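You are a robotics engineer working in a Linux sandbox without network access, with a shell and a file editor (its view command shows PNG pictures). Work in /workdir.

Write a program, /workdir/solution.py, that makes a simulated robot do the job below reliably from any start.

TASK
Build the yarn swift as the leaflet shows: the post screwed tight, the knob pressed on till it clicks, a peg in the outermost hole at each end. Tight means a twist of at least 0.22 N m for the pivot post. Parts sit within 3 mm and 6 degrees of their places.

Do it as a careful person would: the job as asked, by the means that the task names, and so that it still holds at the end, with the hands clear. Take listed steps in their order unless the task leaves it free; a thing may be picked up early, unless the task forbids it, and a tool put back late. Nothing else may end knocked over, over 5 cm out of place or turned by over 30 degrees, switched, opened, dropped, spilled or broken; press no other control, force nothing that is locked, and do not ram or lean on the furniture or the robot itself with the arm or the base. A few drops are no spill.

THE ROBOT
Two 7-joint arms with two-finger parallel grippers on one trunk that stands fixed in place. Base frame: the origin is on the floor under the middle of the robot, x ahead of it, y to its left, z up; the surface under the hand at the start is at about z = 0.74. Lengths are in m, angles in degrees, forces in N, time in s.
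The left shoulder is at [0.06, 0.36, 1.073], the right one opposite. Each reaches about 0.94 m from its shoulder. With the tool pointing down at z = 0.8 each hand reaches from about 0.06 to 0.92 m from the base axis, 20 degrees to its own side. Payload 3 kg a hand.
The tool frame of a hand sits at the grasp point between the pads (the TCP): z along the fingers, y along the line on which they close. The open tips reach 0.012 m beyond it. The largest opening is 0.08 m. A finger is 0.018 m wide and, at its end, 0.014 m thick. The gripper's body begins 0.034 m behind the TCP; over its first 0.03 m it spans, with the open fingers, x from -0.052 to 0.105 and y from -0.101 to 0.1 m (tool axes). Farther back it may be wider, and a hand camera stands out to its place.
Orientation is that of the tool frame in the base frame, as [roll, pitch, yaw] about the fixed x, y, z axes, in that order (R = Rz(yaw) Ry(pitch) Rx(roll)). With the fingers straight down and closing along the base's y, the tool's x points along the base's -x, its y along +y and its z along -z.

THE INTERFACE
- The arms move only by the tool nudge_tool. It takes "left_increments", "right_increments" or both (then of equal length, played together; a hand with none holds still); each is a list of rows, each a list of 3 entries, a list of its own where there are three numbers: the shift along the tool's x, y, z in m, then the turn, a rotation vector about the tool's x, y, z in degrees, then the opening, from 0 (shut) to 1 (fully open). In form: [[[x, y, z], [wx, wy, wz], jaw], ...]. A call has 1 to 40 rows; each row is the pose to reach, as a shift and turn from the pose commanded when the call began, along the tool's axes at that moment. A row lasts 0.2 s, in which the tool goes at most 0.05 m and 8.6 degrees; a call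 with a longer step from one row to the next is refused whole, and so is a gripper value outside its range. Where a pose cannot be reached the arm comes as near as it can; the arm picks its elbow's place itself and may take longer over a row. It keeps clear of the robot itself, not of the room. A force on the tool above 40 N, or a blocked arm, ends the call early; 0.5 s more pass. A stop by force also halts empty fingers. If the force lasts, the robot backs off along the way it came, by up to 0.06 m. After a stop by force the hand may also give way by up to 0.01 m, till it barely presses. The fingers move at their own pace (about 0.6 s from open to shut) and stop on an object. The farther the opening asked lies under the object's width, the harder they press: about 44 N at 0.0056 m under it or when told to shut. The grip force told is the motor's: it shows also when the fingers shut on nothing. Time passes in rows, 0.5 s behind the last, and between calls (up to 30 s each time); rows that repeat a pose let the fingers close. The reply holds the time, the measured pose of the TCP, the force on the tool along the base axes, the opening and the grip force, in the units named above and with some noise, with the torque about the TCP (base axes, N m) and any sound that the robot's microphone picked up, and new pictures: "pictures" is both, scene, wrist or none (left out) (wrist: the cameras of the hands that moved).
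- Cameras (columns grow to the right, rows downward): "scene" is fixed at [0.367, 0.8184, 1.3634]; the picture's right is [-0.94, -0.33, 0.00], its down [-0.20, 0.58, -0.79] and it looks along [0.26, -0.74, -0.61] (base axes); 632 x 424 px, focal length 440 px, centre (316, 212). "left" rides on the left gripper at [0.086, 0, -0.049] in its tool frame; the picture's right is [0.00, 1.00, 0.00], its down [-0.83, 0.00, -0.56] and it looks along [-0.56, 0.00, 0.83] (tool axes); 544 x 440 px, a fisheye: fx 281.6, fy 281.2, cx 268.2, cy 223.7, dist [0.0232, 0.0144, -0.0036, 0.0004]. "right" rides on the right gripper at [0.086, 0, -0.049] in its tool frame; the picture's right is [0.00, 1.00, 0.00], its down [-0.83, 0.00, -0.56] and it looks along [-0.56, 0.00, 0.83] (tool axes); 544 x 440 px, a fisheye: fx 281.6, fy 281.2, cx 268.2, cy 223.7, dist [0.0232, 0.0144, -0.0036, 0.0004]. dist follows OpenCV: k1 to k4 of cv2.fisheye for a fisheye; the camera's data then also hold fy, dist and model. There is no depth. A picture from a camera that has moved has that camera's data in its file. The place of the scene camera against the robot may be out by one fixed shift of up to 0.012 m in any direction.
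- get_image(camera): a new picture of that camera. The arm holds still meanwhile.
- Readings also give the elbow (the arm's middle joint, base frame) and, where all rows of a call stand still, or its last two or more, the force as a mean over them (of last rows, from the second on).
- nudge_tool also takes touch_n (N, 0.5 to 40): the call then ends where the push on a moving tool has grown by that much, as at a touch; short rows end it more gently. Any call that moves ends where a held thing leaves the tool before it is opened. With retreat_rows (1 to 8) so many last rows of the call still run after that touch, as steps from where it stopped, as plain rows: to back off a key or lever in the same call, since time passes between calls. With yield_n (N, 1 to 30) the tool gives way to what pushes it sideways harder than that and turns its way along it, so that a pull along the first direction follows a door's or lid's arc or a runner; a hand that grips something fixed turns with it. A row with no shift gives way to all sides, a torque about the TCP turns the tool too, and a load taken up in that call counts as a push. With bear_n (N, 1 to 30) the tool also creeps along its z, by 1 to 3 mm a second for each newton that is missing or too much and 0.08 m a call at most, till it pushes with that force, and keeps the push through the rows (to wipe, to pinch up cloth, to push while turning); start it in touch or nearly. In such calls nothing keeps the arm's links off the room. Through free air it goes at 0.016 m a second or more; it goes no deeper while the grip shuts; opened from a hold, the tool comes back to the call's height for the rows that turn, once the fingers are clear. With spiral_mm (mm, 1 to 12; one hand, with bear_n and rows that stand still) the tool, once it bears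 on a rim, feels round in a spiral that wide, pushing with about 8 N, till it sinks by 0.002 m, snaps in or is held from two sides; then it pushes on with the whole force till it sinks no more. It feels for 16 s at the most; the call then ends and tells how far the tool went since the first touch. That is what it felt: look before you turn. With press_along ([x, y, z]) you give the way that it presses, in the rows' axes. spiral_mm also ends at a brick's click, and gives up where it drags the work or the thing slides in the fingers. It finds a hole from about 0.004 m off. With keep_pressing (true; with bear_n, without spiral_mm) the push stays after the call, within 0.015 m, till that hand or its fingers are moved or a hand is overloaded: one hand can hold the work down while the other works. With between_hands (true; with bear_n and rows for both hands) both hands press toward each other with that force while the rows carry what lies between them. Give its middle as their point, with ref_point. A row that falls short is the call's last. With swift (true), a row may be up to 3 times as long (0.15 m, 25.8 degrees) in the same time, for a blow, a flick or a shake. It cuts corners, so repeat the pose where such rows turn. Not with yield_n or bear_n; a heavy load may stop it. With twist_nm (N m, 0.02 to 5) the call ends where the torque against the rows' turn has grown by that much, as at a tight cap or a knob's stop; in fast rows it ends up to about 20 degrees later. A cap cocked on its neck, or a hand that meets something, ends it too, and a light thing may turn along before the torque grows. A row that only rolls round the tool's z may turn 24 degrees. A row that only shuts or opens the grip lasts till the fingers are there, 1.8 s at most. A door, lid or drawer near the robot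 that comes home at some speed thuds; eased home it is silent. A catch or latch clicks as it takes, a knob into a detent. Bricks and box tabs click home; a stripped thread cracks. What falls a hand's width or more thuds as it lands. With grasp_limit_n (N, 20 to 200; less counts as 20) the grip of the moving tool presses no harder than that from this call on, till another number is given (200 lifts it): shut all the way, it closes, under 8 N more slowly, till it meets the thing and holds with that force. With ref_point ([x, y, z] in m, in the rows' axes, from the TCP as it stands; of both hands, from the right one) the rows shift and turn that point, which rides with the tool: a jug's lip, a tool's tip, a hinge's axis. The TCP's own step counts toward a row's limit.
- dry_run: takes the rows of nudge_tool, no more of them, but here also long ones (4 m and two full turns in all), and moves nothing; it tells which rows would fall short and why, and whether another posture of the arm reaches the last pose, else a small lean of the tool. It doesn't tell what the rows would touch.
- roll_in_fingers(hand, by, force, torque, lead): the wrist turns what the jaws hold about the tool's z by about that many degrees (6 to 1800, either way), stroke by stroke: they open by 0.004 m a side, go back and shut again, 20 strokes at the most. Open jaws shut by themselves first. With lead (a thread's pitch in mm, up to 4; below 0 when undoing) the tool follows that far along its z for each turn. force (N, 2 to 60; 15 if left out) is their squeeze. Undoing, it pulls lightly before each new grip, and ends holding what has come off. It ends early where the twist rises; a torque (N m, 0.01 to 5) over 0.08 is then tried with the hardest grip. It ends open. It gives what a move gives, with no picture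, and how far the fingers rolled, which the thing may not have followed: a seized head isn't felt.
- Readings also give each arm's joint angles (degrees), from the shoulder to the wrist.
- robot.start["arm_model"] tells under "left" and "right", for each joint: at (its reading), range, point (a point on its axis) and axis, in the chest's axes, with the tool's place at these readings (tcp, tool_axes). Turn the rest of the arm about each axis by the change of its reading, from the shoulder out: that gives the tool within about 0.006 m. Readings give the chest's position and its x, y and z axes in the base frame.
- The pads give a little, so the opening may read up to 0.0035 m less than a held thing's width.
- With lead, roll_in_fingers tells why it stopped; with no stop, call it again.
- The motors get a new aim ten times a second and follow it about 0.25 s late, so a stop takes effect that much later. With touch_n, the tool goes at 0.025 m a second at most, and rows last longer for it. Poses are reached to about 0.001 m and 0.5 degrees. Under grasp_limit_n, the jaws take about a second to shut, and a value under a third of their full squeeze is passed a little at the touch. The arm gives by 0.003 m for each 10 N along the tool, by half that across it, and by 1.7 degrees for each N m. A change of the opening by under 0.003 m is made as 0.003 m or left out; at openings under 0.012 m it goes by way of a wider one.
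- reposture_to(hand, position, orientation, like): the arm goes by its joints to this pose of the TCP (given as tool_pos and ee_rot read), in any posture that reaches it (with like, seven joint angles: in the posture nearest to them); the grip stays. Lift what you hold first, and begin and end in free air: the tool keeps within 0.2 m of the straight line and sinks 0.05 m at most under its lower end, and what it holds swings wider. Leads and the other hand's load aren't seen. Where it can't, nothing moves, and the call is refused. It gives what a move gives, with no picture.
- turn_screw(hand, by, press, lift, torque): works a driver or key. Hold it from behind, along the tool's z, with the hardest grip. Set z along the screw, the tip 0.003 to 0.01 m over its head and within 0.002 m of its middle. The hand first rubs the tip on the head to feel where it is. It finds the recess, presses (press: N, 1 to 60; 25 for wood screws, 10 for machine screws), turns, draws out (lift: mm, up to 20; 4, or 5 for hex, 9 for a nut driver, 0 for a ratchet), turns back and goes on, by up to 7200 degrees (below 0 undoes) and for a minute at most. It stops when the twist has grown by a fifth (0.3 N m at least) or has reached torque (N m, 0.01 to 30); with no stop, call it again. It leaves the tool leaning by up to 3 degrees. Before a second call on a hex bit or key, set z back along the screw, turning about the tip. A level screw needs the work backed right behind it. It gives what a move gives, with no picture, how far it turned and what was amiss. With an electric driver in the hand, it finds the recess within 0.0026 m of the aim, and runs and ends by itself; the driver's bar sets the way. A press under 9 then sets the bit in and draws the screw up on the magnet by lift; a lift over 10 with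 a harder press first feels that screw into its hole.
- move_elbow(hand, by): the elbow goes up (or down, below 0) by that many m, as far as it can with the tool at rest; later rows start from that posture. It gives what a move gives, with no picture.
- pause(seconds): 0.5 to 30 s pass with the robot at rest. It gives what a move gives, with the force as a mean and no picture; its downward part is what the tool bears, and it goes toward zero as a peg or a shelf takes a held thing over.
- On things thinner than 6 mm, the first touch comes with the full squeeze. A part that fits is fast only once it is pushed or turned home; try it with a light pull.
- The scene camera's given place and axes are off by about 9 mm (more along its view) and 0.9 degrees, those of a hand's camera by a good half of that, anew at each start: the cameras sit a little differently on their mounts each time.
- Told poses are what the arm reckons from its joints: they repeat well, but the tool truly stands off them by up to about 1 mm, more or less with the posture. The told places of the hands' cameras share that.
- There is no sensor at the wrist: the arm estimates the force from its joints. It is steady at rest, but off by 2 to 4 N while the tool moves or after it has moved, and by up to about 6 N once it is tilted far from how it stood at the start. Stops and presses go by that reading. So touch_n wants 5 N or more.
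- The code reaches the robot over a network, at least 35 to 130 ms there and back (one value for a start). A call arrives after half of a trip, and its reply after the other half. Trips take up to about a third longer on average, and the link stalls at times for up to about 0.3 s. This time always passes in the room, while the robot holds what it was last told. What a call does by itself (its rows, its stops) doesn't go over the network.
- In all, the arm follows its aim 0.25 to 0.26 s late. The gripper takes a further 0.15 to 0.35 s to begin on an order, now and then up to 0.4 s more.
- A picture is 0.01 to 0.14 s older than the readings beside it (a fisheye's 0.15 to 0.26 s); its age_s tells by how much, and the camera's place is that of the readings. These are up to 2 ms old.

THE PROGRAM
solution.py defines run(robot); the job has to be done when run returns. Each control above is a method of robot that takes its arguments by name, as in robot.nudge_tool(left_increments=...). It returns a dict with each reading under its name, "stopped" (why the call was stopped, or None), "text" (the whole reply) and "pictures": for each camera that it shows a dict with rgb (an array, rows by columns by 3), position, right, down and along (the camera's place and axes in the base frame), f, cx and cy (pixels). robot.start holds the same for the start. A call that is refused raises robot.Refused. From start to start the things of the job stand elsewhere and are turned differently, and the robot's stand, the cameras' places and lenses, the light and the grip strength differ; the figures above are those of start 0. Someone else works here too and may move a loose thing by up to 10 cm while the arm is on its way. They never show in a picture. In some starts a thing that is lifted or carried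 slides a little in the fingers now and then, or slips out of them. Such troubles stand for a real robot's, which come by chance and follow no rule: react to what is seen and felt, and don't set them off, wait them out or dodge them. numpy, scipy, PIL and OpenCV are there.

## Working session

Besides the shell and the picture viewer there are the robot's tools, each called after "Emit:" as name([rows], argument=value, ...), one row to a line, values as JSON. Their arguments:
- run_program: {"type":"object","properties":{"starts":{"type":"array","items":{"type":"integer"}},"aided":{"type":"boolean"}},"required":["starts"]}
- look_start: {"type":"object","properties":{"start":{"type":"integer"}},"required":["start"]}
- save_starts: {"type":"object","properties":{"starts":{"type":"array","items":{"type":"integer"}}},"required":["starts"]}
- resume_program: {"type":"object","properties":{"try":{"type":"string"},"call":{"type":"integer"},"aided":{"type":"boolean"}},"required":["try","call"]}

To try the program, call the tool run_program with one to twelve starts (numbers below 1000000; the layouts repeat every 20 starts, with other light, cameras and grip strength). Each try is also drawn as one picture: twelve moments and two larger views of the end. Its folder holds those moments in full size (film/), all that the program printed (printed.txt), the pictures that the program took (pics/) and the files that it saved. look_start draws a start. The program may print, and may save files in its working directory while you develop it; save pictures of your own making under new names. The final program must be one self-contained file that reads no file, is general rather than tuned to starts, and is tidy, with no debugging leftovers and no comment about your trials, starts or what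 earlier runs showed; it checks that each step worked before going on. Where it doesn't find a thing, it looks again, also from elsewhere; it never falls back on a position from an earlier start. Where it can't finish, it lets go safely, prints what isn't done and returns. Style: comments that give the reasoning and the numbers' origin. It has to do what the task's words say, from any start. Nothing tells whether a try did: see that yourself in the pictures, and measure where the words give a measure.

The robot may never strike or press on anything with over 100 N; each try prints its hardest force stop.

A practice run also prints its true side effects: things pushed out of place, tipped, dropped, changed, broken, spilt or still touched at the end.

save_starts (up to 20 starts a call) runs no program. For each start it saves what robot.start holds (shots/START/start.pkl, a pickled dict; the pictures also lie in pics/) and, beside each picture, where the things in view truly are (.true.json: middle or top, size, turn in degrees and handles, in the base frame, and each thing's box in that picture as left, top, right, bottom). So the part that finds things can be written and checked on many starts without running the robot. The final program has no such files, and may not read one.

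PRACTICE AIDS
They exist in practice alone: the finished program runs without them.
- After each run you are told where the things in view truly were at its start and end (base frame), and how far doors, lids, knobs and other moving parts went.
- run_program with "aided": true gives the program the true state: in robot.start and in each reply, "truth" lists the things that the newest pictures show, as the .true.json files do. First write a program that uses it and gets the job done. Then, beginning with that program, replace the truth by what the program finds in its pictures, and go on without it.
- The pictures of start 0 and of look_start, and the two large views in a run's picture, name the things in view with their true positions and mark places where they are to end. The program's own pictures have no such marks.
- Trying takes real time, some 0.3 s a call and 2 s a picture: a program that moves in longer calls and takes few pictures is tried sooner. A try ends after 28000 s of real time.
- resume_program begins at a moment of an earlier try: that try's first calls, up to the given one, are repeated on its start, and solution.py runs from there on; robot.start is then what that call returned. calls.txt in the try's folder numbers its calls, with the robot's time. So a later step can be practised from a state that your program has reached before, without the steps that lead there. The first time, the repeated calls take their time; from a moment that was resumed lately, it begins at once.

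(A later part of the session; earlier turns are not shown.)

```bash
cd /workdir/dev; cat p1_geom.py p2_shapes.py
```

```text
from collections import namedtuple
from copy import copy
from functools import cached_property, partial
from itertools import product

import cv2
import numpy as np
from scipy.ndimage import binary_fill_holes
from scipy.spatial.transform import Rotation


class Setback(Exception):
    """Something went wrong that a new look and another attempt may mend."""


# ----------------------------------------------------------------------------- frames

X, Y, Z = np.eye(3)
DOWN = np.diag([-1.0, 1.0, -1.0])        # tool axes with the fingers down and the camera on the robot's side


def turn(vector):
    """Rotation matrix of a rotation vector in degrees."""
    return Rotation.from_rotvec(vector, degrees=True).as_matrix()


def turn_vector(matrix):
    return Rotation.from_matrix(matrix).as_rotvec(degrees=True)


def unit(v):
    return v / np.linalg.norm(v, axis=-1, keepdims=True)


def heading(v):
    return np.degrees(np.arctan2(v[1], v[0]))


def level(angle):
    """Level unit vector with that heading."""
    return turn(angle * Z)[:, 0]


def wrap(angle, period=360.0):
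    return (angle + period / 2) % period - period / 2


def angle_between(a, b):
    return np.degrees(np.arctan2(np.linalg.norm(np.cross(a, b)), a @ b))


def swing(a, b):
    """The smallest rotation that takes direction a to direction b."""
    axis = np.cross(a, b)
    return turn(axis / (np.linalg.norm(axis) + 1e-12) * angle_between(a, b))


class Pose:
    """A rigid placement: position p and axes R (as columns)."""

    def __init__(self, p=(0, 0, 0), R=np.eye(3)):
        self.p, self.R = np.array(p, float), np.array(R, float)

    def __matmul__(self, other):
        return Pose(self.p + self.R @ other.p, self.R @ other.R)

    def __call__(self, points):
        return np.asarray(points, float) @ self.R.T + self.p

    def inverse(self):
        return Pose(-self.R.T @ self.p, self.R.T)

    def shifted(self, by):
        return Pose(self.p + by, self.R)

    def raised(self, by):
        return self.shifted(by * Z)

    def at_height(self, z):
        return self.raised(z - self.p[2])

    def turned(self, R, about):
        return Pose(about + R @ (self.p - about), R @ self.R)


def flat(p, yaw=0.0):
    return Pose(p, turn(yaw * Z))


# ----------------------------------------------------------------------------- shapes of the parts

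MM = 0.001
OUTLINE, CREASE, BORE, STEEL = range(4)   # kinds of edge; each is searched for in its own way

# Colours as (middle, spread) of log(red / green), log(green / blue) and log(green), all relative to the grey table.
PALE = (0.17, 0.31, -0.05), (0.11, 0.16, 0.55)
DARK = (0.31, 0.16, -1.0), (0.18, 0.2, 0.7)
BRASS = (0.25, 0.75, -0.5), (0.18, 0.33, 0.9)
RED = (0.95, 0.0, -1.0), (0.42, 0.3, 1.0)
BLUE = (-0.25, -0.28, -0.5), (0.17, 0.19, 1.2)
GREY = (0.0, 0.0, -0.1), (0.09, 0.09, 0.6)
PAPER = (0.0, 0.0, 0.45), (0.1, 0.1, 0.3)


def ring(radius, count):
    a = (np.arange(count) + 0.5) * 2 * np.pi / count
    out = np.column_stack([np.cos(a), np.sin(a), np.zeros(count)])
    return out * radius, out, np.cross(Z, out)


def grid(*axes):
    return np.stack(np.meshgrid(*axes, indexing="ij"), -1)


def box_skin(low, high, spacing):
    """Points on the surface of a box."""
    points = grid(*[np.linspace(a, b, int((b - a) / spacing) + 2) for a, b in zip(low, high)]).reshape(-1, 3)
    return points[np.any(np.isclose(points, low) | np.isclose(points, high), axis=1)]


def boxes_mm(*spans):
    """Boxes from their (x0, x1, y0, y1, z0, z1) in mm."""
    return [tuple(np.sort(np.reshape(span, (3, 2)), axis=1).T * MM) for span in spans]


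class Shape:
    """Sharp edges are kept as samples: point, tangent and the normals of the two faces that meet there."""

    def __init__(self, colour):
        self.colour = colour
        self.sharp = [np.zeros((0, 3))] * 4 + [np.zeros(0, int)]
        self.cones = []       # (r0, z0, r1, z1, kind): bands of a turned body, whose outline depends on the eye
        self.boxes = []       # (low corner, high corner)
        self.profiles = []    # (z, r) of turned bodies

    def add_sharp(self, points, tangent, normal_a, normal_b, kind):
        new = [np.broadcast_to(v, points.shape) for v in (points, tangent, normal_a, normal_b)]
        self.sharp = [np.concatenate(pair) for pair in zip(self.sharp, new + [np.full(len(points), kind)])]

    def add_line(self, a, b, normal_a, normal_b, spacing):
        count = max(1, int(np.linalg.norm(b - a) / spacing))
        points = a + np.outer((np.arange(count) + 0.5) / count, b - a)
        self.add_sharp(points, unit(b - a), normal_a, normal_b, OUTLINE)

    def add_turned(self, profile, kind=OUTLINE):
        """A body of revolution about z; the profile is (radius, height) in mm from the foot up."""
        profile = np.array(profile, float) * MM
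        closed = np.vstack([[0, profile[0, 1]], profile, [0, profile[-1, 1]]])
        steps = unit(np.diff(closed, axis=0))
        normals = np.column_stack([steps[:, 1], -steps[:, 0]])
        for (r, z), below, above in zip(profile, normals, normals[1:]):
            if below[0] * above[1] - below[1] * above[0] > 0.05:     # only convex rims can be part of the outline
                points, out, tangent = ring(r, max(12, int(2 * np.pi * r / (2.5 * MM))))
                self.add_sharp(points + z * Z, tangent, out * below[0] + below[1] * Z, out * above[0] + above[1] * Z, kind)
        self.cones += [(*a, *b, kind) for a, b in zip(profile, profile[1:]) if b[1] - a[1] > 1.4 * MM]
        self.profiles.append((profile[:, 1], profile[:, 0]))

    def add_bore(self, centre, side):
        """The two rims of a bore's chamfer; `side` is the way it opens (+-1)."""
        points, out, tangent = ring(BORE_RADIUS, 18)
        chamfer = unit(side * Z - out)
        self.add_sharp(centre + points + BORE_CHAMFER * out, tangent, chamfer, side * Z, BORE)
        self.add_sharp(centre + points - BORE_CHAMFER * side * Z, tangent, -out, chamfer, BORE)

    def holds(self, points, margin=0.0):
        """Which points lie inside the shape grown by `margin`."""
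        hit = np.zeros(points.shape[:-1], bool)
        for low, high in self.boxes:
            hit |= np.all((points > low - margin) & (points < high + margin), axis=-1)
        for z, r in self.profiles:
            hit |= ((points[..., 2] > z[0] - margin) & (points[..., 2] < z[-1] + margin)
                    & (np.hypot(points[..., 0], points[..., 1]) < np.interp(points[..., 2], z, r) + margin))
        return hit

    @cached_property
    def skin(self):
        """Points on the surface, closer together than a finger is thick."""
        points = [box_skin(low, high, 8 * MM) for low, high in self.boxes]
        for z, r in self.profiles:
            points += [ring(np.interp(h, z, r), 12)[0] + h * Z for h in np.union1d(z, np.arange(z[0], z[-1], 8 * MM))]
            points += [ring(share * r[end], 12)[0] + z[end] * Z for end in (0, -1) for share in (0.2, 0.6)]
        return np.concatenate(points)

    @cached_property
    def bounds(self):
        return self.skin.min(0), self.skin.max(0)

    def edges(self, eye):
        """Points, tangents, outward directions and kinds of the edges that face an eye (in the shape's frame)."""
        points, tangents, a, b, kinds = self.sharp
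        to_eye = unit(eye - points)
        fa, fb = np.sum(a * to_eye, 1), np.sum(b * to_eye, 1)
        outline = (np.maximum(fa, fb) > 0.03) & (np.minimum(fa, fb) < 0.03)
        crease = (kinds == OUTLINE) & (np.minimum(fa, fb) > 0.3) & (np.sum(a * b, 1) < 0.3)
        # A bore's dark mouth is bounded by the chamfer's inner rim, or by its outer rim where that hides the chamfer.
        mouth = (to_eye[:, 2] * np.sign(b[:, 2]) > 0.45) & (fb > 0.03) & (outline | (a[:, 2] == 0))
        keep = np.where(kinds == BORE, mouth, outline | crease)
        found = [(points[keep], tangents[keep], (a + b * outline[:, None])[keep], np.where(crease, CREASE, kinds)[keep])]
        rho, azimuth = np.hypot(eye[0], eye[1]) + 1e-9, np.arctan2(eye[1], eye[0])
        for r0, z0, r1, z1, kind in self.cones:
            slope = (r1 - r0) / (z1 - z0)
            cosine = (r0 + slope * (eye[2] - z0)) / rho      # where the band's surface is edge-on to the eye
            if abs(cosine) < 0.9:
                count = max(1, int((z1 - z0) / (2.5 * MM)))
                t = ((np.arange(count) + 0.5) / count)[:, None]
                for side in (-1, 1):
                    out = level(np.degrees(azimuth + side * np.arccos(cosine)))
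                    on = out * (r0 + t * (r1 - r0)) + Z * (z0 + t * (z1 - z0))
                    found.append((on, np.tile(unit(out * slope + Z), (count, 1)), np.tile(out - slope * Z, (count, 1)), np.full(count, kind)))
        return [np.concatenate(column) for column in zip(*found)]


def notched_bar(colour, length, width, height, notch_side, holes):
    """A bar along x with a half-depth lap notch as wide as itself; its frame is at the middle of its top face."""
    shape = Shape(colour)
    l, w, h, n, c = length / 2, width / 2, height, width / 2 + NOTCH_PLAY, NOTCH_CHAMFER
    side_view = np.array([(-l, -h), (l, -h), (l, 0), (n + c, 0), (n, -c), (n, -h / 2), (-n, -h / 2), (-n, -c), (-n - c, 0), (-l, 0)])
    if notch_side < 0:
        side_view = (side_view * [1, -1] - [0, h])[::-1]
    corners = np.column_stack([side_view[:, 0], np.zeros(len(side_view)), side_view[:, 1]])
    steps = unit(np.roll(corners, -1, 0) - corners)
    normals = np.cross(Y, steps)
    for i, corner in enumerate(corners):
        following = corners[(i + 1) % len(corners)]
        if np.linalg.norm(following - corner) > 2 * c:
            for side in (-1, 1):
                shape.add_line(corner + side * w * Y, following + side * w * Y, normals[i], side * Y, 5 * MM)
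        if normals[i - 1] @ steps[i] < 0:      # convex
            shape.add_line(corner - w * Y, corner + w * Y, normals[i - 1], normals[i], 3 * MM)
    web = (-h, -h / 2) if notch_side > 0 else (-h / 2, 0)
    shape.boxes = [(np.array(low), np.array(high)) for low, high in
                   [((-l, -w, -h), (-n, w, 0)), ((n, -w, -h), (l, w, 0)), ((-l, -w, web[0]), (l, w, web[1]))]]
    for x in holes:
        for side, z in zip((-1, 1), web if x == 0 else (-h, 0)):
            shape.add_bore(np.array([x, 0, z]), side)
    shape.length, shape.width, shape.height = length, width, height
    return shape


def turned(colour, profile, steel=None, bore=False):
    """A part turned about z; its frame is at the middle of its foot."""
    shape = Shape(colour)
    shape.add_turned(profile)
    if steel:
        shape.add_turned(steel, STEEL)
    shape.height = max(z[-1] for z, _ in shape.profiles)
    shape.width = 2 * max(r for r, _ in profile) * MM
    if bore:
        shape.add_bore(shape.height * Z, 1)
    return shape


def tray(length, width, *fittings):
    """A tray with a 5 mm floor and a 13 mm rim; its frame is at the middle of its underside. Sizes in mm."""
    shape = Shape(BLUE)
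    l, w = length / 2, width / 2
    shape.boxes = boxes_mm((-l, l, -w, w, 0, 5), (-l, l, -w, 5 - w, 0, 13), (-l, l, w - 5, w, 0, 13),
                           (-l, 5 - l, -w, w, 0, 13), (l - 5, l, -w, w, 0, 13), *fittings)
    for out, far, half in ((X, l, w), (-X, l, w), (Y, w, l), (-Y, w, l)):
        along = np.cross(Z, out) * (half - 15)       # the corners are rounded
        for z, face in ((0, -Z), (13, Z)):
            shape.add_line((out * far - along + z * Z) * MM, (out * far + along + z * Z) * MM, out, face, 10 * MM)
    shape.length, shape.width = length * MM, width * MM
    return shape


def finger_boxes(opening):
    """Pads and the flaring fingers above them, in the tool frame."""
    h = opening / 2 / MM
    return boxes_mm(*[(-x, x, side * (h + inner), side * (h + outer), top, end) for side in (-1, 1)
                      for x, inner, outer, top, end in ((9, 0, 16, 3, TIP / MM), (9, 0, 21, -9, 3), (11, 4, 27, -34, -9))])


# The hand in the tool frame, from the data sheet and pictures: palm, camera, its strut, a plug on the far side, the wrist.
TIP = 12 * MM
HAND_BOXES = boxes_mm((-22, 22, -101, 101, -50, -34), (-32, 32, -104, 104, -105, -50), (60, 112, -24, 24, -95, -34),
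                      (0, 125, -24, 24, -125, -60), (-58, -22, -35, 35, -90, -42), (-60, 60, -60, 60, -270, -105))

# All sizes were measured in calibrated close-ups of the kit.
BORE_RADIUS, BORE_CHAMFER = 4.2 * MM, 1.5 * MM
NOTCH_PLAY, NOTCH_CHAMFER, RUBBER_FEET = 0.4 * MM, 2 * MM, 3 * MM
ARM_HOLES = np.array([-165, -130, -95, 0, 95, 130, 165]) * MM
STUD_BAR = notched_bar(DARK, 240 * MM, 36 * MM, 20 * MM, 1, [])
STUD_BAR.add_turned([(4, -10), (4, 13), (3, 14)], STEEL)
CROSS_FOOT = notched_bar(DARK, 240 * MM, 36 * MM, 20 * MM, -1, [0])
LOWER_ARM = notched_bar(PALE, 360 * MM, 30 * MM, 18 * MM, 1, ARM_HOLES)
UPPER_ARM = notched_bar(PALE, 360 * MM, 30 * MM, 18 * MM, -1, ARM_HOLES)
POST = turned(PALE, [(17, 0), (17, 40), (13, 50)], steel=[(3.9, 50), (3.9, 92), (2.4, 94)])
COLLAR = turned(BRASS, [(16, 0), (16, 12)], bore=True)
KNOB = turned(RED, [(11.7, 0), (11.7, 15), (13.7, 20), (13.2, 26), (7.7, 31)])
PEG = turned(DARK, [(2.4, 0), (3.9, 1.5), (3.9, 16), (8.8, 16), (8.8, 20), (6.25, 28), (6.25, 92), (8.8, 100), (8.7, 105), (5.3, 112)])
BARS = STUD_BAR, CROSS_FOOT, LOWER_ARM, UPPER_ARM
ARM_TRAY = tray(380, 230, (-94, -86, -100, 100, 5, 13), (86, 94, -100, 100, 5, 13))      # with its two rails
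PEG_TRAY = tray(250, 230, (67, 93, -83, 83, 5, 23))                                      # with the peg rack
LEAFLET = Shape(PAPER)       # an A3 sheet on its long edge, leaning back by 27 degrees onto a prop: a flight of steps
LEAFLET.boxes = boxes_mm(*[(z / 2, z / 2 + 16, -210, 210, z, z + 27) for z in range(0, 265, 27)])
LEAFLET_FOOT = Shape(PAPER)  # the strip of table that it hides, by which it is found
LEAFLET_FOOT.boxes = boxes_mm((0, 40, -210, 210, 0, 8))
```

```bash
cd /workdir/dev; cat p3_fit.py p4_find.py
```

```text
# ----------------------------------------------------------------------------- pictures


class Camera:
    """What is learnt about a hand camera: how it sits off its stated place, and its colour cast."""

    def __init__(self):
        self.mount, self.tint, self.calibrated = Pose(), None, False


class View:
    """One picture of a hand camera, white-balanced on the table."""

    def __init__(self, picture, camera, tool, opening):
        self.camera = camera
        axes = np.column_stack([picture["right"], picture["down"], picture["along"]])
        self.told = Pose(picture["position"], Rotation.from_matrix(axes).as_matrix())
        self.focal, self.centre = np.array([picture["f"], picture["fy"]]), np.array([picture["cx"], picture["cy"]])
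        self.dist = picture["dist"]
        rgb = picture["rgb"].astype(np.float32)
        h, w = rgb.shape[:2]
        self.open = np.zeros((h, w), np.uint8)       # 1 where neither the lens's rim nor the hand blocks the view
        cv2.circle(self.open, (w // 2, h // 2), int(0.555 * w), 1, -1)
        grow = (0.5 if camera.calibrated else 7) * MM
        palm = boxes_mm(*[(-22, 22, y, y + 25, -70, -34) for y in range(-100, 100, 25)])      # in pieces, as the lens bends it
        for low, high in finger_boxes(opening) + palm:
            outline = cv2.convexHull(self.project(tool(box_skin(low - grow, high + grow, 10 * MM))).astype(np.int32))
            cv2.fillConvexPoly(self.open, outline, 0)
        cv2.rectangle(self.open, (0, 0), (w - 1, h - 1), 0, 8)
        greyish = (self.open > 0) & (rgb.min(2) > 0.72 * rgb.max(2)) & (rgb.min(2) > 50)
        table = np.median(rgb[greyish], axis=0) if greyish.any() else np.full(3, 140, np.float32)
        if camera.tint is None:       # the first picture is an overview, mostly of the table
            camera.tint = table / table[1]
        self.rgb, self.table_level = cv2.convertScaleAbs(rgb / camera.tint), table[1]

    @property
    def pose(self):
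        return self.told @ self.camera.mount

    def pixels(self, local):
        """Pixel positions of points given in the camera's frame (OpenCV's fisheye model)."""
        r = np.linalg.norm(local[..., :2], axis=-1, keepdims=True) + 1e-12
        t = np.arctan2(r, local[..., 2:])
        (k1, k2, k3, k4), t2 = self.dist, t * t
        return local[..., :2] / r * t * (1 + t2 * (k1 + t2 * (k2 + t2 * (k3 + t2 * k4)))) * self.focal + self.centre

    def project(self, points):
        return self.pixels(self.pose.inverse()(points))

    def shows(self, points):
        return sample(self.open, self.project(points)) > 0

    def match(self, colour):
        """How well each pixel has that colour, from 0 to 255."""
        r, g, b = np.log((cv2.GaussianBlur(np.float32(self.rgb), (0, 0), 0.8) + 2) / (self.table_level + 2)).transpose(2, 0, 1)
        off = sum(((value - middle) / spread) ** 2 for value, middle, spread in zip((r - g, g - b, g), *colour))
        return np.uint8(255 * self.open / (1 + off**3))


def sample(image, uv):
    rows = np.ascontiguousarray(uv.reshape(len(uv), -1, 2), np.float32)
    return cv2.remap(image, rows, None, cv2.INTER_LINEAR).reshape(uv.shape[:-1] + image.shape[2:])


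# ----------------------------------------------------------------------------- fitting shapes to edges

SEEN, CLEAR, SURE = 0.5, 0.75, 0.9      # shares of an outline found: chance gives about 0.3, a right fit 0.7 and more


def warmth(rgb):
    """All parts are brown, tan, brass or red; the table is grey and the trays are blue."""
    return (rgb[..., 0] - rgb[..., 2]) / (rgb.sum(-1) + 30.0)


def yellowness(rgb):
    """Positive for the pale wood and the brass, negative for the dark wood and the knob."""
    return np.log(rgb + 4) @ (-1, 2, -1)


class Part:
    def __init__(self, shape, pose=None, name=""):
        self.shape, self.pose, self.name = shape, pose, name
        self.handled = False   # once it has been lifted it may have been dropped, and lie any way up
        self.support = 0.0     # share of its visible outline that the last fit found in the pictures
        self.detail = 0.0      # the same for all edges near its middle, where the bars differ from each other

    def at(self, pose):
        """A stand-in with which that pose can be tried."""
        twin = copy(self)
        twin.pose = pose
        return twin


def hidden(points, eye, parts):
    """Which points have one of the parts between them and the eye."""
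    depths = np.concatenate([np.arange(2, 20, 2), np.arange(20, 220, 5)]) * MM
    gap = np.linalg.norm(eye - points, axis=1)[:, None]
    trail = points[:, None] + unit(eye - points)[:, None] * np.minimum(depths, gap)[..., None]
    blocked = np.zeros(len(points), bool)
    for part in parts:
        ends = part.pose.inverse()(trail[:, [0, -1]])
        near = np.all((ends.max(1) > part.shape.bounds[0]) & (ends.min(1) < part.shape.bounds[1]), axis=1)
        if near.any():
            blocked[near] |= part.shape.holds(part.pose.inverse()(trail[near]), -0.3 * MM).any(1)
    return blocked


def visible_edges(part, view, others):
    """The part's edge samples that the view should show: points, tangents, outward directions (own frame), kinds."""
    eye = view.pose.p
    edges = part.shape.edges(part.pose.inverse()(eye))
    world = part.pose(edges[0])
    keep = view.shows(world)
    plain = keep & (edges[3] != BORE)       # bores are not cut out of the solids
    keep[plain] = ~hidden(world[plain], eye, [part])
    keep[keep] = ~hidden(world[keep], eye, [other for other in others if other is not part])
    return [column[keep] for column in edges]


def find_edges(part, view, edges, reach):
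    """Looks across each edge sample, `reach` pixels either way. Gives the found pixel, the normal and a weight."""
    points, tangents, outward, kinds = edges
    uv = view.project(part.pose(points))
    along = unit(view.project(part.pose(points + 0.2 * MM * tangents)) - uv + 1e-9)
    normal = along[:, ::-1] * [1, -1]
    normal *= np.where(np.sum(normal * (view.project(part.pose(points + 0.2 * MM * outward)) - uv), 1) < 0, -1, 1)[:, None]
    s = np.arange(-reach - 2.5, reach + 2.6, 0.5)
    line = uv[:, None] + s[None, :, None] * normal[:, None]
    colour = sum(sample(view.rgb, line + k * along[:, None]) / 3 for k in (-1.2, 0, 1.2))
    inner, outer, s = colour[:, :-10], colour[:, 10:], s[5:-5]       # 2.5 px inside and outside of each candidate
    step = colour[:, 7:-3] - colour[:, 3:-7]
    strength = np.linalg.norm(step, axis=2)
    sign = -1 if part.shape.colour is BLUE else 1
    warm_in, warm_out = sign * warmth(inner), sign * warmth(outer)
    fall = warm_in - warm_out
    (red, yellow, _), _ = part.shape.colour
    hue_in, hue_out = (np.sign(yellow - red) * yellowness(side) for side in (inner, outer))
    # An outline has the part's colour on its inner side; a bore is darker than its rim or shows the table; steel is grey.
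    belief = np.select([kinds[:, None] == k for k in (OUTLINE, CREASE, BORE)],
                       [np.clip(np.minimum(warm_in / 0.05, 1.2 + hue_in / 0.1), 0.05, 1)
                        * np.clip(0.5 + np.maximum(fall / 0.15, (hue_in - hue_out - 0.1) / 0.3), 0.15, 1),
                        np.clip(np.minimum(warm_in, warm_out) / 0.06, 0, 1) * np.clip(1 - np.abs(fall) / 0.12, 0, 1),
                        np.clip(warm_in / 0.05, 0.1, 1) * ((step.sum(2) < 0) | (fall > 0.05))],
                       np.clip(1.5 - np.abs(warm_in) / 0.1, 0.1, 1))
    peak = np.zeros_like(strength, bool)
    peak[:, 1:-1] = (strength[:, 1:-1] >= strength[:, :-2]) & (strength[:, 1:-1] > strength[:, 2:])
    score = peak * belief * np.sqrt(strength) * np.exp(-0.5 * (s / (1.2 * reach)) ** 2)
    rows, best = np.arange(len(uv)), np.clip(score.argmax(1), 1, len(s) - 2)
    before, here, after = (strength[rows, best + k] for k in (-1, 0, 1))
    offset = s[best] + 0.5 * np.clip(0.5 * (before - after) / np.minimum(before - 2 * here + after, -1e-6), -1, 1)
    weight = (score[rows, best] > 0) * belief[rows, best] * np.clip((here - 5) / 20, 0, 1)    # 5 grey levels is grain
    return uv + offset[:, None] * normal, normal, weight * np.where(kinds == CREASE, 0.3, 1.0)


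def small_move(by):
    """The pose of six numbers: mm along and degrees about the axes."""
    return Pose(by[:3] * MM, turn(by[3:]))


def fit(parts, views, slack, others=(), reaches=(12, 8, 5, 3, 2.5), frame=None, camera=None):
    """Moves the parts till their edges lie on those in the views (Gauss-Newton with Cauchy weights).

    `slack` is how far they may be from their present poses (sigmas in mm and degrees). Each part moves by itself
    along the base axes or, with `frame`, all as one about that frame. With `camera`, its mount is fitted as well.
    Gives the share of their outlines that was found."""
    bodies = len(parts) if frame is None else 1
    slack = np.concatenate([np.tile(slack, bodies), [5, 5, 5, 0.6, 0.6, 0.6] if camera else []])   # the mount's stated scatter
    moved = np.zeros(len(slack))
    scene = list(parts) + [other for other in others if other not in parts]
    for reach in reaches:
        pairs = []
        for i, part in enumerate(parts):
            for view in views:
                edges = visible_edges(part, view, scene)
                if len(edges[0]):
                    pairs.append((i, view, edges, *find_edges(part, view, edges, reach)))
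        for _ in range(3):
            frames = [frame or Pose(part.pose.p) for part in parts]
            normal_matrix, gradient = np.diag(1 / slack**2), -moved / slack**2
            found, expected = np.zeros((2, len(parts), 2))
            for i, view, edges, target, normal, weight in pairs:
                lens, world = view.pose, parts[i].pose(edges[0])
                local = lens.inverse()(world)
                uv = view.pixels(local)
                miss = np.sum((target - uv) * normal, 1)
                slope = np.column_stack([np.sum((view.pixels(local + 1e-5 * d) - uv) * normal, 1) / 1e-5 for d in (X, Y, Z)])
                in_frame = slope @ lens.R.T @ frames[i].R
                jacobian = np.zeros((len(uv), len(slack) // 6, 6))
                jacobian[:, i % bodies] = np.hstack([in_frame * MM, np.radians(np.cross(frames[i].inverse()(world), in_frame))])
                if view.camera is camera:
                    jacobian[:, -1] = -np.hstack([slope * MM, np.radians(np.cross(local, slope))])
                jacobian = jacobian.reshape(len(uv), -1)
                w = 0.5 * weight / (1 + (miss / (0.3 * reach)) ** 2)
                normal_matrix += jacobian.T @ (jacobian * w[:, None])
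                gradient += jacobian.T @ (w * miss)
                groups = np.array([edges[3] == OUTLINE, np.abs(edges[0][:, 0]) < 21 * MM])
                found[i] += np.sum(groups & (weight > 0.15) & (np.abs(miss) < 1.5), axis=1)
                expected[i] += groups.sum(1)
            delta = np.linalg.solve(normal_matrix, gradient)
            moved += delta
            steps = [small_move(six) for six in delta.reshape(-1, 6)]
            for i, part in enumerate(parts):
                part.pose = frames[i] @ steps[i % bodies] @ frames[i].inverse() @ part.pose
                part.support, part.detail = found[i] / np.maximum(expected[i], 15)
            if camera:
                camera.mount = camera.mount @ steps[-1]
    return found[:, 0].sum() / max(expected[:, 0].sum(), 15)


def best_fit(parts, moves, views, slack, others, **options):
    """Fits from each of the first guesses, given as moves of the parts, and keeps the best if it counts as seen."""
    before, best = [part.pose for part in parts], (0, None)
    for move in moves:
        for part, pose in zip(parts, before):
            part.pose = move @ pose
        support = fit(parts, views, slack, others, **options)
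        merit = support + max(part.detail for part in parts) / 2
        if support > SEEN and merit > best[0] + 0.02:
            best = merit, [(part.pose, part.support, part.detail) for part in parts]
        if merit > 1.5 * SURE:
            break
    for part, state in zip(parts, best[1] or [(pose, 0.0, 0.0) for pose in before]):
        part.pose, part.support, part.detail = state
    return best[1] is not None


# ----------------------------------------------------------------------------- searching the table

TABLE_Z = 0.74
CELL, LAYER = 3 * MM, 8 * MM
TABLE_GRID = grid(np.arange(0.15, 1.2, CELL), np.arange(-0.8, 0.85, CELL), [0.0])[:, :, 0]     # all that the arms can reach
HALF_TURN, FULL_TURN = range(-90, 90, 3), range(-180, 180, 10)
LOOSE = (6, 6, 6, 10, 10, 10)          # slack of a part that is known only from the search
UPRIGHT = (6, 6, 6, 0.2, 0.2, 4)       # of one that stands on something level
STANDING = (6, 6, 1, 0.2, 0.2, 4)      # and of one that stands on the table itself


def attitudes(heights, yaws=(0,), pitch=0):
    """Ways to lie: heights of the shape's frame over the table in mm, and its axes."""
    return [Pose((TABLE_Z + height * MM) * Z, turn(yaw * Z) @ turn(pitch * Y)) for height in heights for yaw in yaws]


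# How each thing is laid out, on the table or a tray; and how else it may lie once it has been moved or dropped.
LAID_OUT = {STUD_BAR: attitudes([27], HALF_TURN), LOWER_ARM: attitudes([18, 31], HALF_TURN),
            POST: attitudes([3]), COLLAR: attitudes([3]), KNOB: attitudes([3]), PEG: attitudes([7]),
            ARM_TRAY: attitudes([0], HALF_TURN), PEG_TRAY: attitudes([0], HALF_TURN)}
FALLEN = {STUD_BAR: attitudes([45], HALF_TURN), LOWER_ARM: attitudes([47, 103], HALF_TURN),
          POST: attitudes([25]) + attitudes([19], FULL_TURN, 90), COLLAR: attitudes([23, 73]) + attitudes([18], FULL_TURN[:18], 90),
          KNOB: attitudes([23, 107]) + attitudes([15], FULL_TURN[::2], 90), PEG: attitudes([87]) + attitudes([11, 22], FULL_TURN, 90)}
for table in LAID_OUT, FALLEN:
    table[CROSS_FOOT], table[UPPER_ARM] = table[STUD_BAR], table[LOWER_ARM]


class Search:
    """Cuts the space over the table into layers. A cell belongs to a thing if every view has the thing's colour there."""

    def __init__(self, views):
        self.views, self.open, self.known = views, [view.open.copy() for view in views], []
        self.matches, self.layers = {}, {}
        # The floor has the colour of the parts, so only the table counts: the hull of the large grey or blue patches.
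        z = TABLE_Z + LAYER / 2
        patches = cv2.erode(np.uint8(self.layer(GREY, z) + self.layer(BLUE, z) > 0.4), np.ones((9, 9)))
        outlines = [outline for outline in cv2.findContours(patches, cv2.RETR_EXTERNAL, cv2.CHAIN_APPROX_SIMPLE)[0]
                    if cv2.contourArea(outline) > (0.07 / CELL) ** 2]
        if not outlines:
            raise Setback("the table does not show")
        self.table = cv2.dilate(cv2.fillConvexPoly(0 * patches, cv2.convexHull(np.concatenate(outlines)), 1), np.ones((9, 9)))

    def layer(self, colour, z):
        if colour not in self.matches:
            self.matches[colour] = [view.match(colour) for view in self.views]
        if (colour, z) not in self.layers:
            shown, agreed = np.zeros((2, *TABLE_GRID.shape[:2]), np.float32)
            for view, mask, match in zip(self.views, self.open, self.matches[colour]):
                coarse = np.float32(view.project(TABLE_GRID[2::5, 2::5] + z * Z))      # every fifth cell is enough to project
                uv = cv2.resize(coarse, shown.shape[::-1])
                shown += sample(mask, uv)
                agreed += sample(mask * match, uv)
            self.layers[colour, z] = (agreed / 255 / (shown + 0.3)) ** 3      # one view alone counts for less
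        return self.layers[colour, z]

    def know(self, part):
        """Blanks a part out of the views, so that it is not taken for another."""
        self.known.append(part)
        self.layers.clear()
        skin = part.pose(part.shape.skin)
        for view, mask in zip(self.views, self.open if part.shape.colour is not BLUE else []):
            radii = 5 * MM * view.focal[0] / np.linalg.norm(skin - view.pose.p, axis=1)
            for uv, radius in zip(np.clip(view.project(skin), -999, 1999).round().astype(int).tolist(), radii):
                cv2.circle(mask, uv, int(radius), 0, -1)

    def candidates(self, shape, ways, count):
        """The best (score, pose) for those attitudes: the shape is full of its colour and a band round it is not."""
        best, which = np.zeros(self.table.shape, np.float32), np.zeros(self.table.shape, int)
        for i, attitude in enumerate(ways):
            skin = attitude(shape.skin)
            spans = [np.arange(-n, n + 1) * CELL for n in (np.abs(skin[:, :2]).max(0) / CELL + 6).astype(int)]
            heights = TABLE_Z + (np.arange(26) + 0.5) * LAYER
            heights = heights[(heights > skin[:, 2].min()) & (heights < skin[:, 2].max())]
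            total, area = 0, 0
            for z in heights[::1 + len(heights) // 6]:
                inside = binary_fill_holes(shape.holds(attitude.inverse()(grid(*spans, [z])[:, :, 0]))).astype(np.float32)
                band = cv2.dilate(inside, np.ones((9, 9))) - cv2.dilate(inside, np.ones((3, 3)))
                template = inside - band * inside.sum() / max(band.sum(), 1)
                total = total + cv2.filter2D(self.layer(shape.colour, z), -1, template, borderType=cv2.BORDER_CONSTANT)
                area += inside.sum()
            score = total / max(area, 1) * (1 if shape is LEAFLET_FOOT else self.table)
            which[score > best] = i
            best = np.maximum(best, score)
        found = []
        for _ in range(count):
            at = np.unravel_index(best.argmax(), best.shape)
            pose = ways[which[at]].shifted(TABLE_GRID[at])
            found.append((best[at], pose))
            best[shape.holds(pose.inverse()(TABLE_GRID + pose(shape.skin.mean(0)) * Z), 10 * MM)] = 0
        return [(score, pose) for score, pose in found if score > 0.08]

    def find(self, thing):
        """The likeliest pose of a thing that is not yet known, or None."""
        shape = thing.shape
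        if not self.views[0].camera.calibrated:        # edges cannot be matched yet
            return next((pose for _, pose in self.candidates(shape, LAID_OUT[shape], 1)), None)
        best = 0.15, None       # score times support: look-alikes stay under 0.13, real parts mostly pass 0.3
        for ways in filter(None, (LAID_OUT[shape], FALLEN.get(shape))):
            for score, pose in self.candidates(shape, ways, 3):
                trial = thing.at(pose)
                if score > best[0] and settle(trial, self.views, self.known) and score * trial.support > best[0]:
                    best = score * trial.support, trial.pose
            if best[1] and not thing.handled:
                break
        return best[1]

    def tell_apart(self, a, b):
        """Two bars of one size differ only at the notch: gives each the place where that fits better."""
        straight, crossed = (a.at(a.pose), b.at(b.pose)), (a.at(b.pose), b.at(a.pose))
        for part in straight + crossed:
            settle(part, self.views, [other for other in self.known if other not in (a, b)])
        a.pose, b.pose = (part.pose for part in max(straight, crossed, key=lambda pair: pair[0].detail + pair[1].detail))


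def roll_of(pose):
    return np.degrees(np.arctan2(pose.R[2, 1], pose.R[2, 2]))


def settle(part, views, others):
    """Fits a loose thing whose pose is known only roughly. Tells whether it was seen."""
    pose, attempt = part.pose, partial(best_fit, [part], views=views, others=others, reaches=(12, 10, 8, 5, 3, 2.5))
    if part.shape.colour is BLUE:
        return attempt([Pose()], slack=STANDING)
    if part.shape in BARS:      # a bar may lean on a tray's rim along its whole length
        rolls = (0, 180, 90, -90, 22, -22, 158, -158) if part.handled else (0, 22, -22)
        return attempt([Pose().turned(turn((roll - roll_of(pose)) * pose.R[:, 0]), pose(-10 * MM * Z)) for roll in rolls], slack=LOOSE)
    if part.shape is not PEG and pose.R[2, 2] > 0.8:       # a squat part's tilt is hard to see, so upright is tried first
        if attempt([Pose().turned(swing(pose.R[:, 2], Z), pose.p)], slack=UPRIGHT) and part.support > CLEAR:
            return True
        part.pose = pose
    return attempt([Pose()], slack=LOOSE)
```

```bash
cd /workdir/dev; cat p5_arm.py; cat trace.py
```

```text
# ----------------------------------------------------------------------------- the arms

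FULL_OPENING = 0.08
STEP, TURN_STEP = 0.045, 8.0       # per row; the limits are 0.05 m and 8.6 degrees


def tool_axes(yaw, lean=0.0):
    """Fingers down, turned by `yaw`; a positive lean points them away from the camera's side, as in reaching ahead."""
    return turn(yaw * Z) @ turn(-lean * Y) @ DOWN


class Chain:
    """An arm's joints, to judge beforehand whether a pose is in easy reach."""

    def __init__(self, model, chest):
        self.points, self.axes = chest(model["point"]), np.array(model["axis"]) @ chest.R.T
        self.home, self.limits = np.array(model["at"]), np.array(model["range"])
        self.tool = chest @ Pose(model["tcp"], Rotation.from_matrix(np.array(model["tool_axes"]).T).as_matrix())

    def forward(self, joints):
        """The tool's pose and each joint's point and axis."""
        turns = turn(self.axes * (joints - self.home)[:, None])
        moved, points, axes = Pose(), [], []
        for point, axis, R in zip(self.points, self.axes, turns):
            points.append(moved(point))
            axes.append(moved.R @ axis)
            moved = moved @ Pose(point - R @ point, R)
        return moved @ self.tool, np.array(points), np.array(axes)

    def solve(self, pose):
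        """Joint angles for a pose with the elbow up (third joint at 0), or None."""
        joints = np.array([0.0, 20, 0, 110, 0, 50, 0])
        outward = pose.p - 0.21 * pose.R[:, 2] - self.points[0]       # the wrist is 0.21 m behind the TCP
        joints[0] = heading(outward) * np.sign(self.axes[0, 2])
        now, _, axes = self.forward(joints)
        wanted = swing(pose.R[:, 2], now.R[:, 2]) @ pose.R
        joints[6] = turn_vector(wanted @ now.R.T) @ axes[6]
        free = [0, 1, 3, 4, 5, 6]
        for _ in range(40):
            now, points, axes = self.forward(joints)
            miss = np.concatenate([pose.p - now.p, 0.3 * np.radians(turn_vector(pose.R @ now.R.T))])
            if np.linalg.norm(miss) < 1 * MM:
                middle = self.limits[6].mean()
                joints[6] = middle + wrap(joints[6] - middle)
                return joints
            jacobian = np.hstack([np.cross(axes, now.p - points), 0.3 * axes])[free].T
            step = np.degrees(np.linalg.solve(jacobian.T @ jacobian + 1e-4 * np.eye(6), jacobian.T @ miss))
            joints[free] += step / max(1, np.abs(step).max() / 20)
        return None

    def ease(self, pose, sideways=75):
        """Degrees to spare at the tightest joint, with the forearm rolled by `sideways` at most; negative if out of reach."""
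        joints = self.solve(pose)
        if joints is None:
            return -90.0
        spare = np.minimum(joints - self.limits[:, 0], self.limits[:, 1] - joints)
        stretched = (joints[3] - 30) / 2      # the arm is at its longest with the elbow near 27 degrees
        return min(spare.min(), stretched, sideways - abs(joints[4]))


class Arm:
    def __init__(self, robot, side, sounds):
        start = robot.start
        self.robot, self.side, self.sign = robot, side, 1 if side == "left" else -1
        self.chain = Chain(start["arm_model"][side], Pose(start["chest position"], np.array(start["chest axes"]).T))
        self.camera = Camera()
        self.width = FULL_OPENING      # the opening asked for
        self.held = self.grip = None   # the part in the fingers, and its pose in the tool frame
        self.sounds = sounds           # all that the microphone has heard, shared by both arms
        self.note(start)
        self.aim = self.pose           # the commanded pose, from which rows count

    def note(self, reply):
        side = self.side
        self.pose = Pose(reply[f"{side}_tool_pos"], Rotation.from_euler("xyz", reply[f"{side}_ee_rot"], degrees=True).as_matrix())
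        self.opening, self.joints = reply[f"{side}_opening"], np.array(reply[f"{side}_joint angles"])
        self.force = np.array(reply[f"{side}_ft_force"])
        self.listen(reply)
        if self.held:
            self.held.pose = self.pose @ self.grip
        return reply

    def listen(self, reply):
        self.sounds += [line for line in reply["text"].splitlines() if line.startswith("heard")]
        return reply

    @property
    def lag(self):
        """How far the tool is held up above its aim. The arm gives 3 mm for 10 N, a finer gauge than its force reading."""
        return self.pose.p[2] - self.aim.p[2]

    @property
    def wind_up(self):
        """The twist that holds the hand back from a clockwise turn, in N m. The arm gives 1.7 degrees for each."""
        return turn_vector(self.pose.R @ self.aim.R.T)[2] / 1.7

    def azimuth(self, point):
        return heading(point - self.chain.points[0])

    def within_reach(self, pose):
        """The pose, drawn toward the shoulder as far as it has to be."""
        nearer = (pose.shifted(-by * level(self.azimuth(pose.p))) for by in np.arange(0, 0.1, 0.01))
        return next((near for near in nearer if self.chain.ease(near) > 3), pose)

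    def split(self, pose):
        """A pose's tilt (a rotation vector) and its yaw, counted within the last joint's range."""
        _, _, z, w = Rotation.from_matrix(pose.R @ DOWN.T).as_quat()
        middle = self.azimuth(pose.p) + self.sign * self.chain.limits[6].mean()
        yaw = middle + wrap(2 * heading([w, z]) - middle)
        return np.append(turn_vector(turn(-yaw * Z) @ pose.R @ DOWN.T), yaw)

    def way(self, a, b, step=STEP):
        """Poses on the straight line from a to b, a row apart; the first and the last step are half as long."""
        first, change = self.split(a), self.split(b) - self.split(a)
        rows = max(np.linalg.norm(b.p - a.p) / step, (np.linalg.norm(change[:3]) + abs(change[3])) / TURN_STEP)
        count = int(rows) + 1
        shares = np.minimum((np.arange(count + 1) + 0.5) / count, 1) if rows > 0.5 else [1]
        return [Pose(a.p + t * (b.p - a.p), turn((first + t * change)[3] * Z) @ turn((first + t * change)[:3]) @ DOWN) for t in shares]

    def follow(self, poses, **options):
        """Sends one row for each pose, with the present opening. Gives the reason of a stop, or None."""
        for k in range(0, len(poses), 40):
            steps = [self.aim.inverse() @ pose for pose in poses[k:k + 40]]
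            rows = [[step.p.tolist(), turn_vector(step.R).tolist(), self.width / FULL_OPENING] for step in steps]
            reply = self.note(self.robot.nudge_tool(**{f"{self.side}_increments": rows}, **options))
            stopped = reply["stopped"] or ("out of reach" if "out of reach" in reply["text"] else None)
            self.aim = self.pose if stopped else poses[k:k + 40][-1]
            if stopped:
                return stopped
        return None

    def move(self, *poses, step=STEP):
        """Goes through the poses in free air."""
        stopped = self.follow([pose for a, b in zip((self.aim,) + poses, poses) for pose in self.way(a, b, step)] + [poses[-1]])
        miss = self.aim.inverse() @ self.pose
        if stopped or np.linalg.norm(miss.p) > 4 * MM or np.linalg.norm(turn_vector(miss.R)) > 3:
            self.aim = self.pose
            raise Setback(f"the {self.side} hand did not get to its place ({stopped or 'it fell short'})")
        self.aim = self.aim @ Pose(0.3 * miss.p, turn(0.3 * turn_vector(miss.R)))     # lest rounding add up

    def jaws(self, width, **options):
        self.width = min(width, FULL_OPENING)
        self.follow([self.aim] * 2, **options)

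    def view(self):
        return View(self.listen(self.robot.get_image(camera=self.side))["pictures"][self.side], self.camera, self.pose, self.opening)


# ---- dev tracing (not part of the final program)
import pickle, time, traceback, inspect as _insp
np.set_printoptions(precision=1, suppress=True, linewidth=200)
_tf = open('trace.txt', 'w'); _S = dict(t=0, calls=0, views=[], fits=[], truth=None)
_NAMES = {id(v): k for k, v in list(globals().items()) if isinstance(v, Shape)}
def _tr(*a): print(f"[{_S['calls']} t{_S['t']:.0f} c{time.process_time():.0f}]", *a, file=_tf, flush=True)
def _ps(p): return f"{p.p*1000} y{heading(p.R[:,0]):.1f} up{np.degrees(p.R[:2,2])}" if p else 'None'
_print = print
def print(*a, **k):
    _print(*a, **k) if k else (_print(f"[{_S['calls']}]", *a), _tr('PRINT', *a))
class _Robot:
    def __init__(s, r): s.r = r; s.start = r.start; s.Refused = r.Refused
    def __getattr__(s, n):
        def call(**k):
            rep = getattr(s.r, n)(**k); _S['calls'] += 1; _S['t'] = rep.get('t') or _S['t']
            if n == 'get_image': _S['truth'] = rep.get('truth'); _S['pic'] = rep['pictures'][k['camera']]
            else:
                extra = [l for l in rep['text'].split('\n') if not l.startswith(('left_', 'right_', 'chest', 't:', 'left joints', 'right joints'))]
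                if extra or rep['stopped']: _tr(n, extra, rep['stopped'])
            return rep
        return call
_view = Arm.view
def view(self):
    v = _view(self); v.id = len(_S['views']); p = dict(_S['pic']); p['rgb'] = cv2.imencode('.jpg', p['rgb'], [1, 97, cv2.IMWRITE_JPEG_SAMPLING_FACTOR, cv2.IMWRITE_JPEG_SAMPLING_FACTOR_444])[1]
    _S['views'].append(dict(cam=self.side, pic=p, truth=_S['truth'], tool=(self.pose.p, self.pose.R), opening=self.opening, call=_S['calls']))
    return v
Arm.view = view
_best_fit, _fit = best_fit, fit
def _log(parts, views, res):
    who = [f.function for f in _insp.stack()[2:5]]
    if 'find' in who or 'tell_apart' in who or 'still_there' in who or who[0] == 'best_fit': return
    _S['fits'].append(dict(who=who, views=[v.id for v in views], parts=[(_NAMES[id(p.shape)], p.pose.p, p.pose.R) for p in parts]))
    _tr(f"fit#{len(_S['fits'])-1}", '<'.join(who[:2]), [v.id for v in views][-3:], res if isinstance(res, bool) else round(res, 2), _NAMES[id(parts[0].shape)], _ps(parts[0].pose), ' '.join(f'{p.support:.2f}' for p in parts))
def best_fit(parts, moves, views, *a, **k):
    r = _best_fit(parts, moves, views, *a, **k); _log(parts, views, r); return r
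def fit(parts, views, *a, **k):
    r = _fit(parts, views, *a, **k); _log(parts, views, r); return r
def _after(cls, name, say):
    f = getattr(cls, name)
    def g(self, *a, **k):
        r = f(self, *a, **k); _tr(name, say(self, r, *a)); return r
    setattr(cls, name, g)
_after(Bench, 'choose_grip', lambda s, r, part, *a: f"{part.name} cost {r[0]:.1f} " + (f"{r[1].side} {_ps(r[2].pose)} firm {r[2].firm}" if r[1] else ''))
_after(Bench, 'grasp', lambda s, r, arm, part, *a: f"{part.name} at {_ps(arm.pose)} opening {arm.opening*1000:.1f} grip {_ps(arm.grip)} j {arm.joints}")
_after(Bench, 'reach_down', lambda s, r, arm, tool: f"err {(arm.pose.p-tool.p)*1000}")
_after(Bench, 'check_grip', lambda s, r, arm, *a: f"opening {arm.opening*1000:.1f} grip {_ps(arm.grip)}")
_after(Bench, 'sink', lambda s, r, arm, tool: f"short {r*1000:.1f} lag {arm.lag*1000:.1f} err {(arm.pose.p-tool.p)[:2]*1000} {_ps(arm.pose)} j {arm.joints} F {arm.force}")
_after(Builder, 'wrench', lambda s, r, arm, *a: f'{r:.2f} {_ps(arm.pose)} j {arm.joints} wind {np.array(_S.pop("w"))*10}')
_tp = Builder.turn_post
def _turn_post(s, arm, sweep, rows):
    _tp(s, arm, sweep, rows)
    if sweep < 10: _S.setdefault('w', []).append(arm.wind_up)
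Builder.turn_post = _turn_post
_after(Builder, 'post_rise', lambda s, r, *a: f"{r*1000:.2f}")
_after(Builder, 'sits', lambda s, r, part, seat, *a: f"{part.name} {r} goal {_ps(s.place(part.shape, seat))}")
_after(Builder, 'identify', lambda s, r, *a: ''.join(f"\n     {_NAMES[id(t.shape)]} {_ps(t.pose)}" for t in s.things))
_after(Builder, 'calibrate', lambda s, r, *a: [(a.camera.mount.p*1000, turn_vector(a.camera.mount.R)) for a in s.arms])
_init = Builder.__init__
def _new(self, robot): _init(self, robot); _S['b'] = self
Builder.__init__ = _new
import os; _tr(os.getcwd())
_run = run
def run(robot):
    try: _run(_Robot(robot))
    except Exception: _tr(traceback.format_exc()); raise
    finally:
        b = _S['b']
        pickle.dump(dict(views=_S['views'], fits=_S['fits'], cams={a.side: (a.camera.mount.p, a.camera.mount.R, a.camera.tint) for a in b.arms}), open('log.pkl', 'wb'))
```

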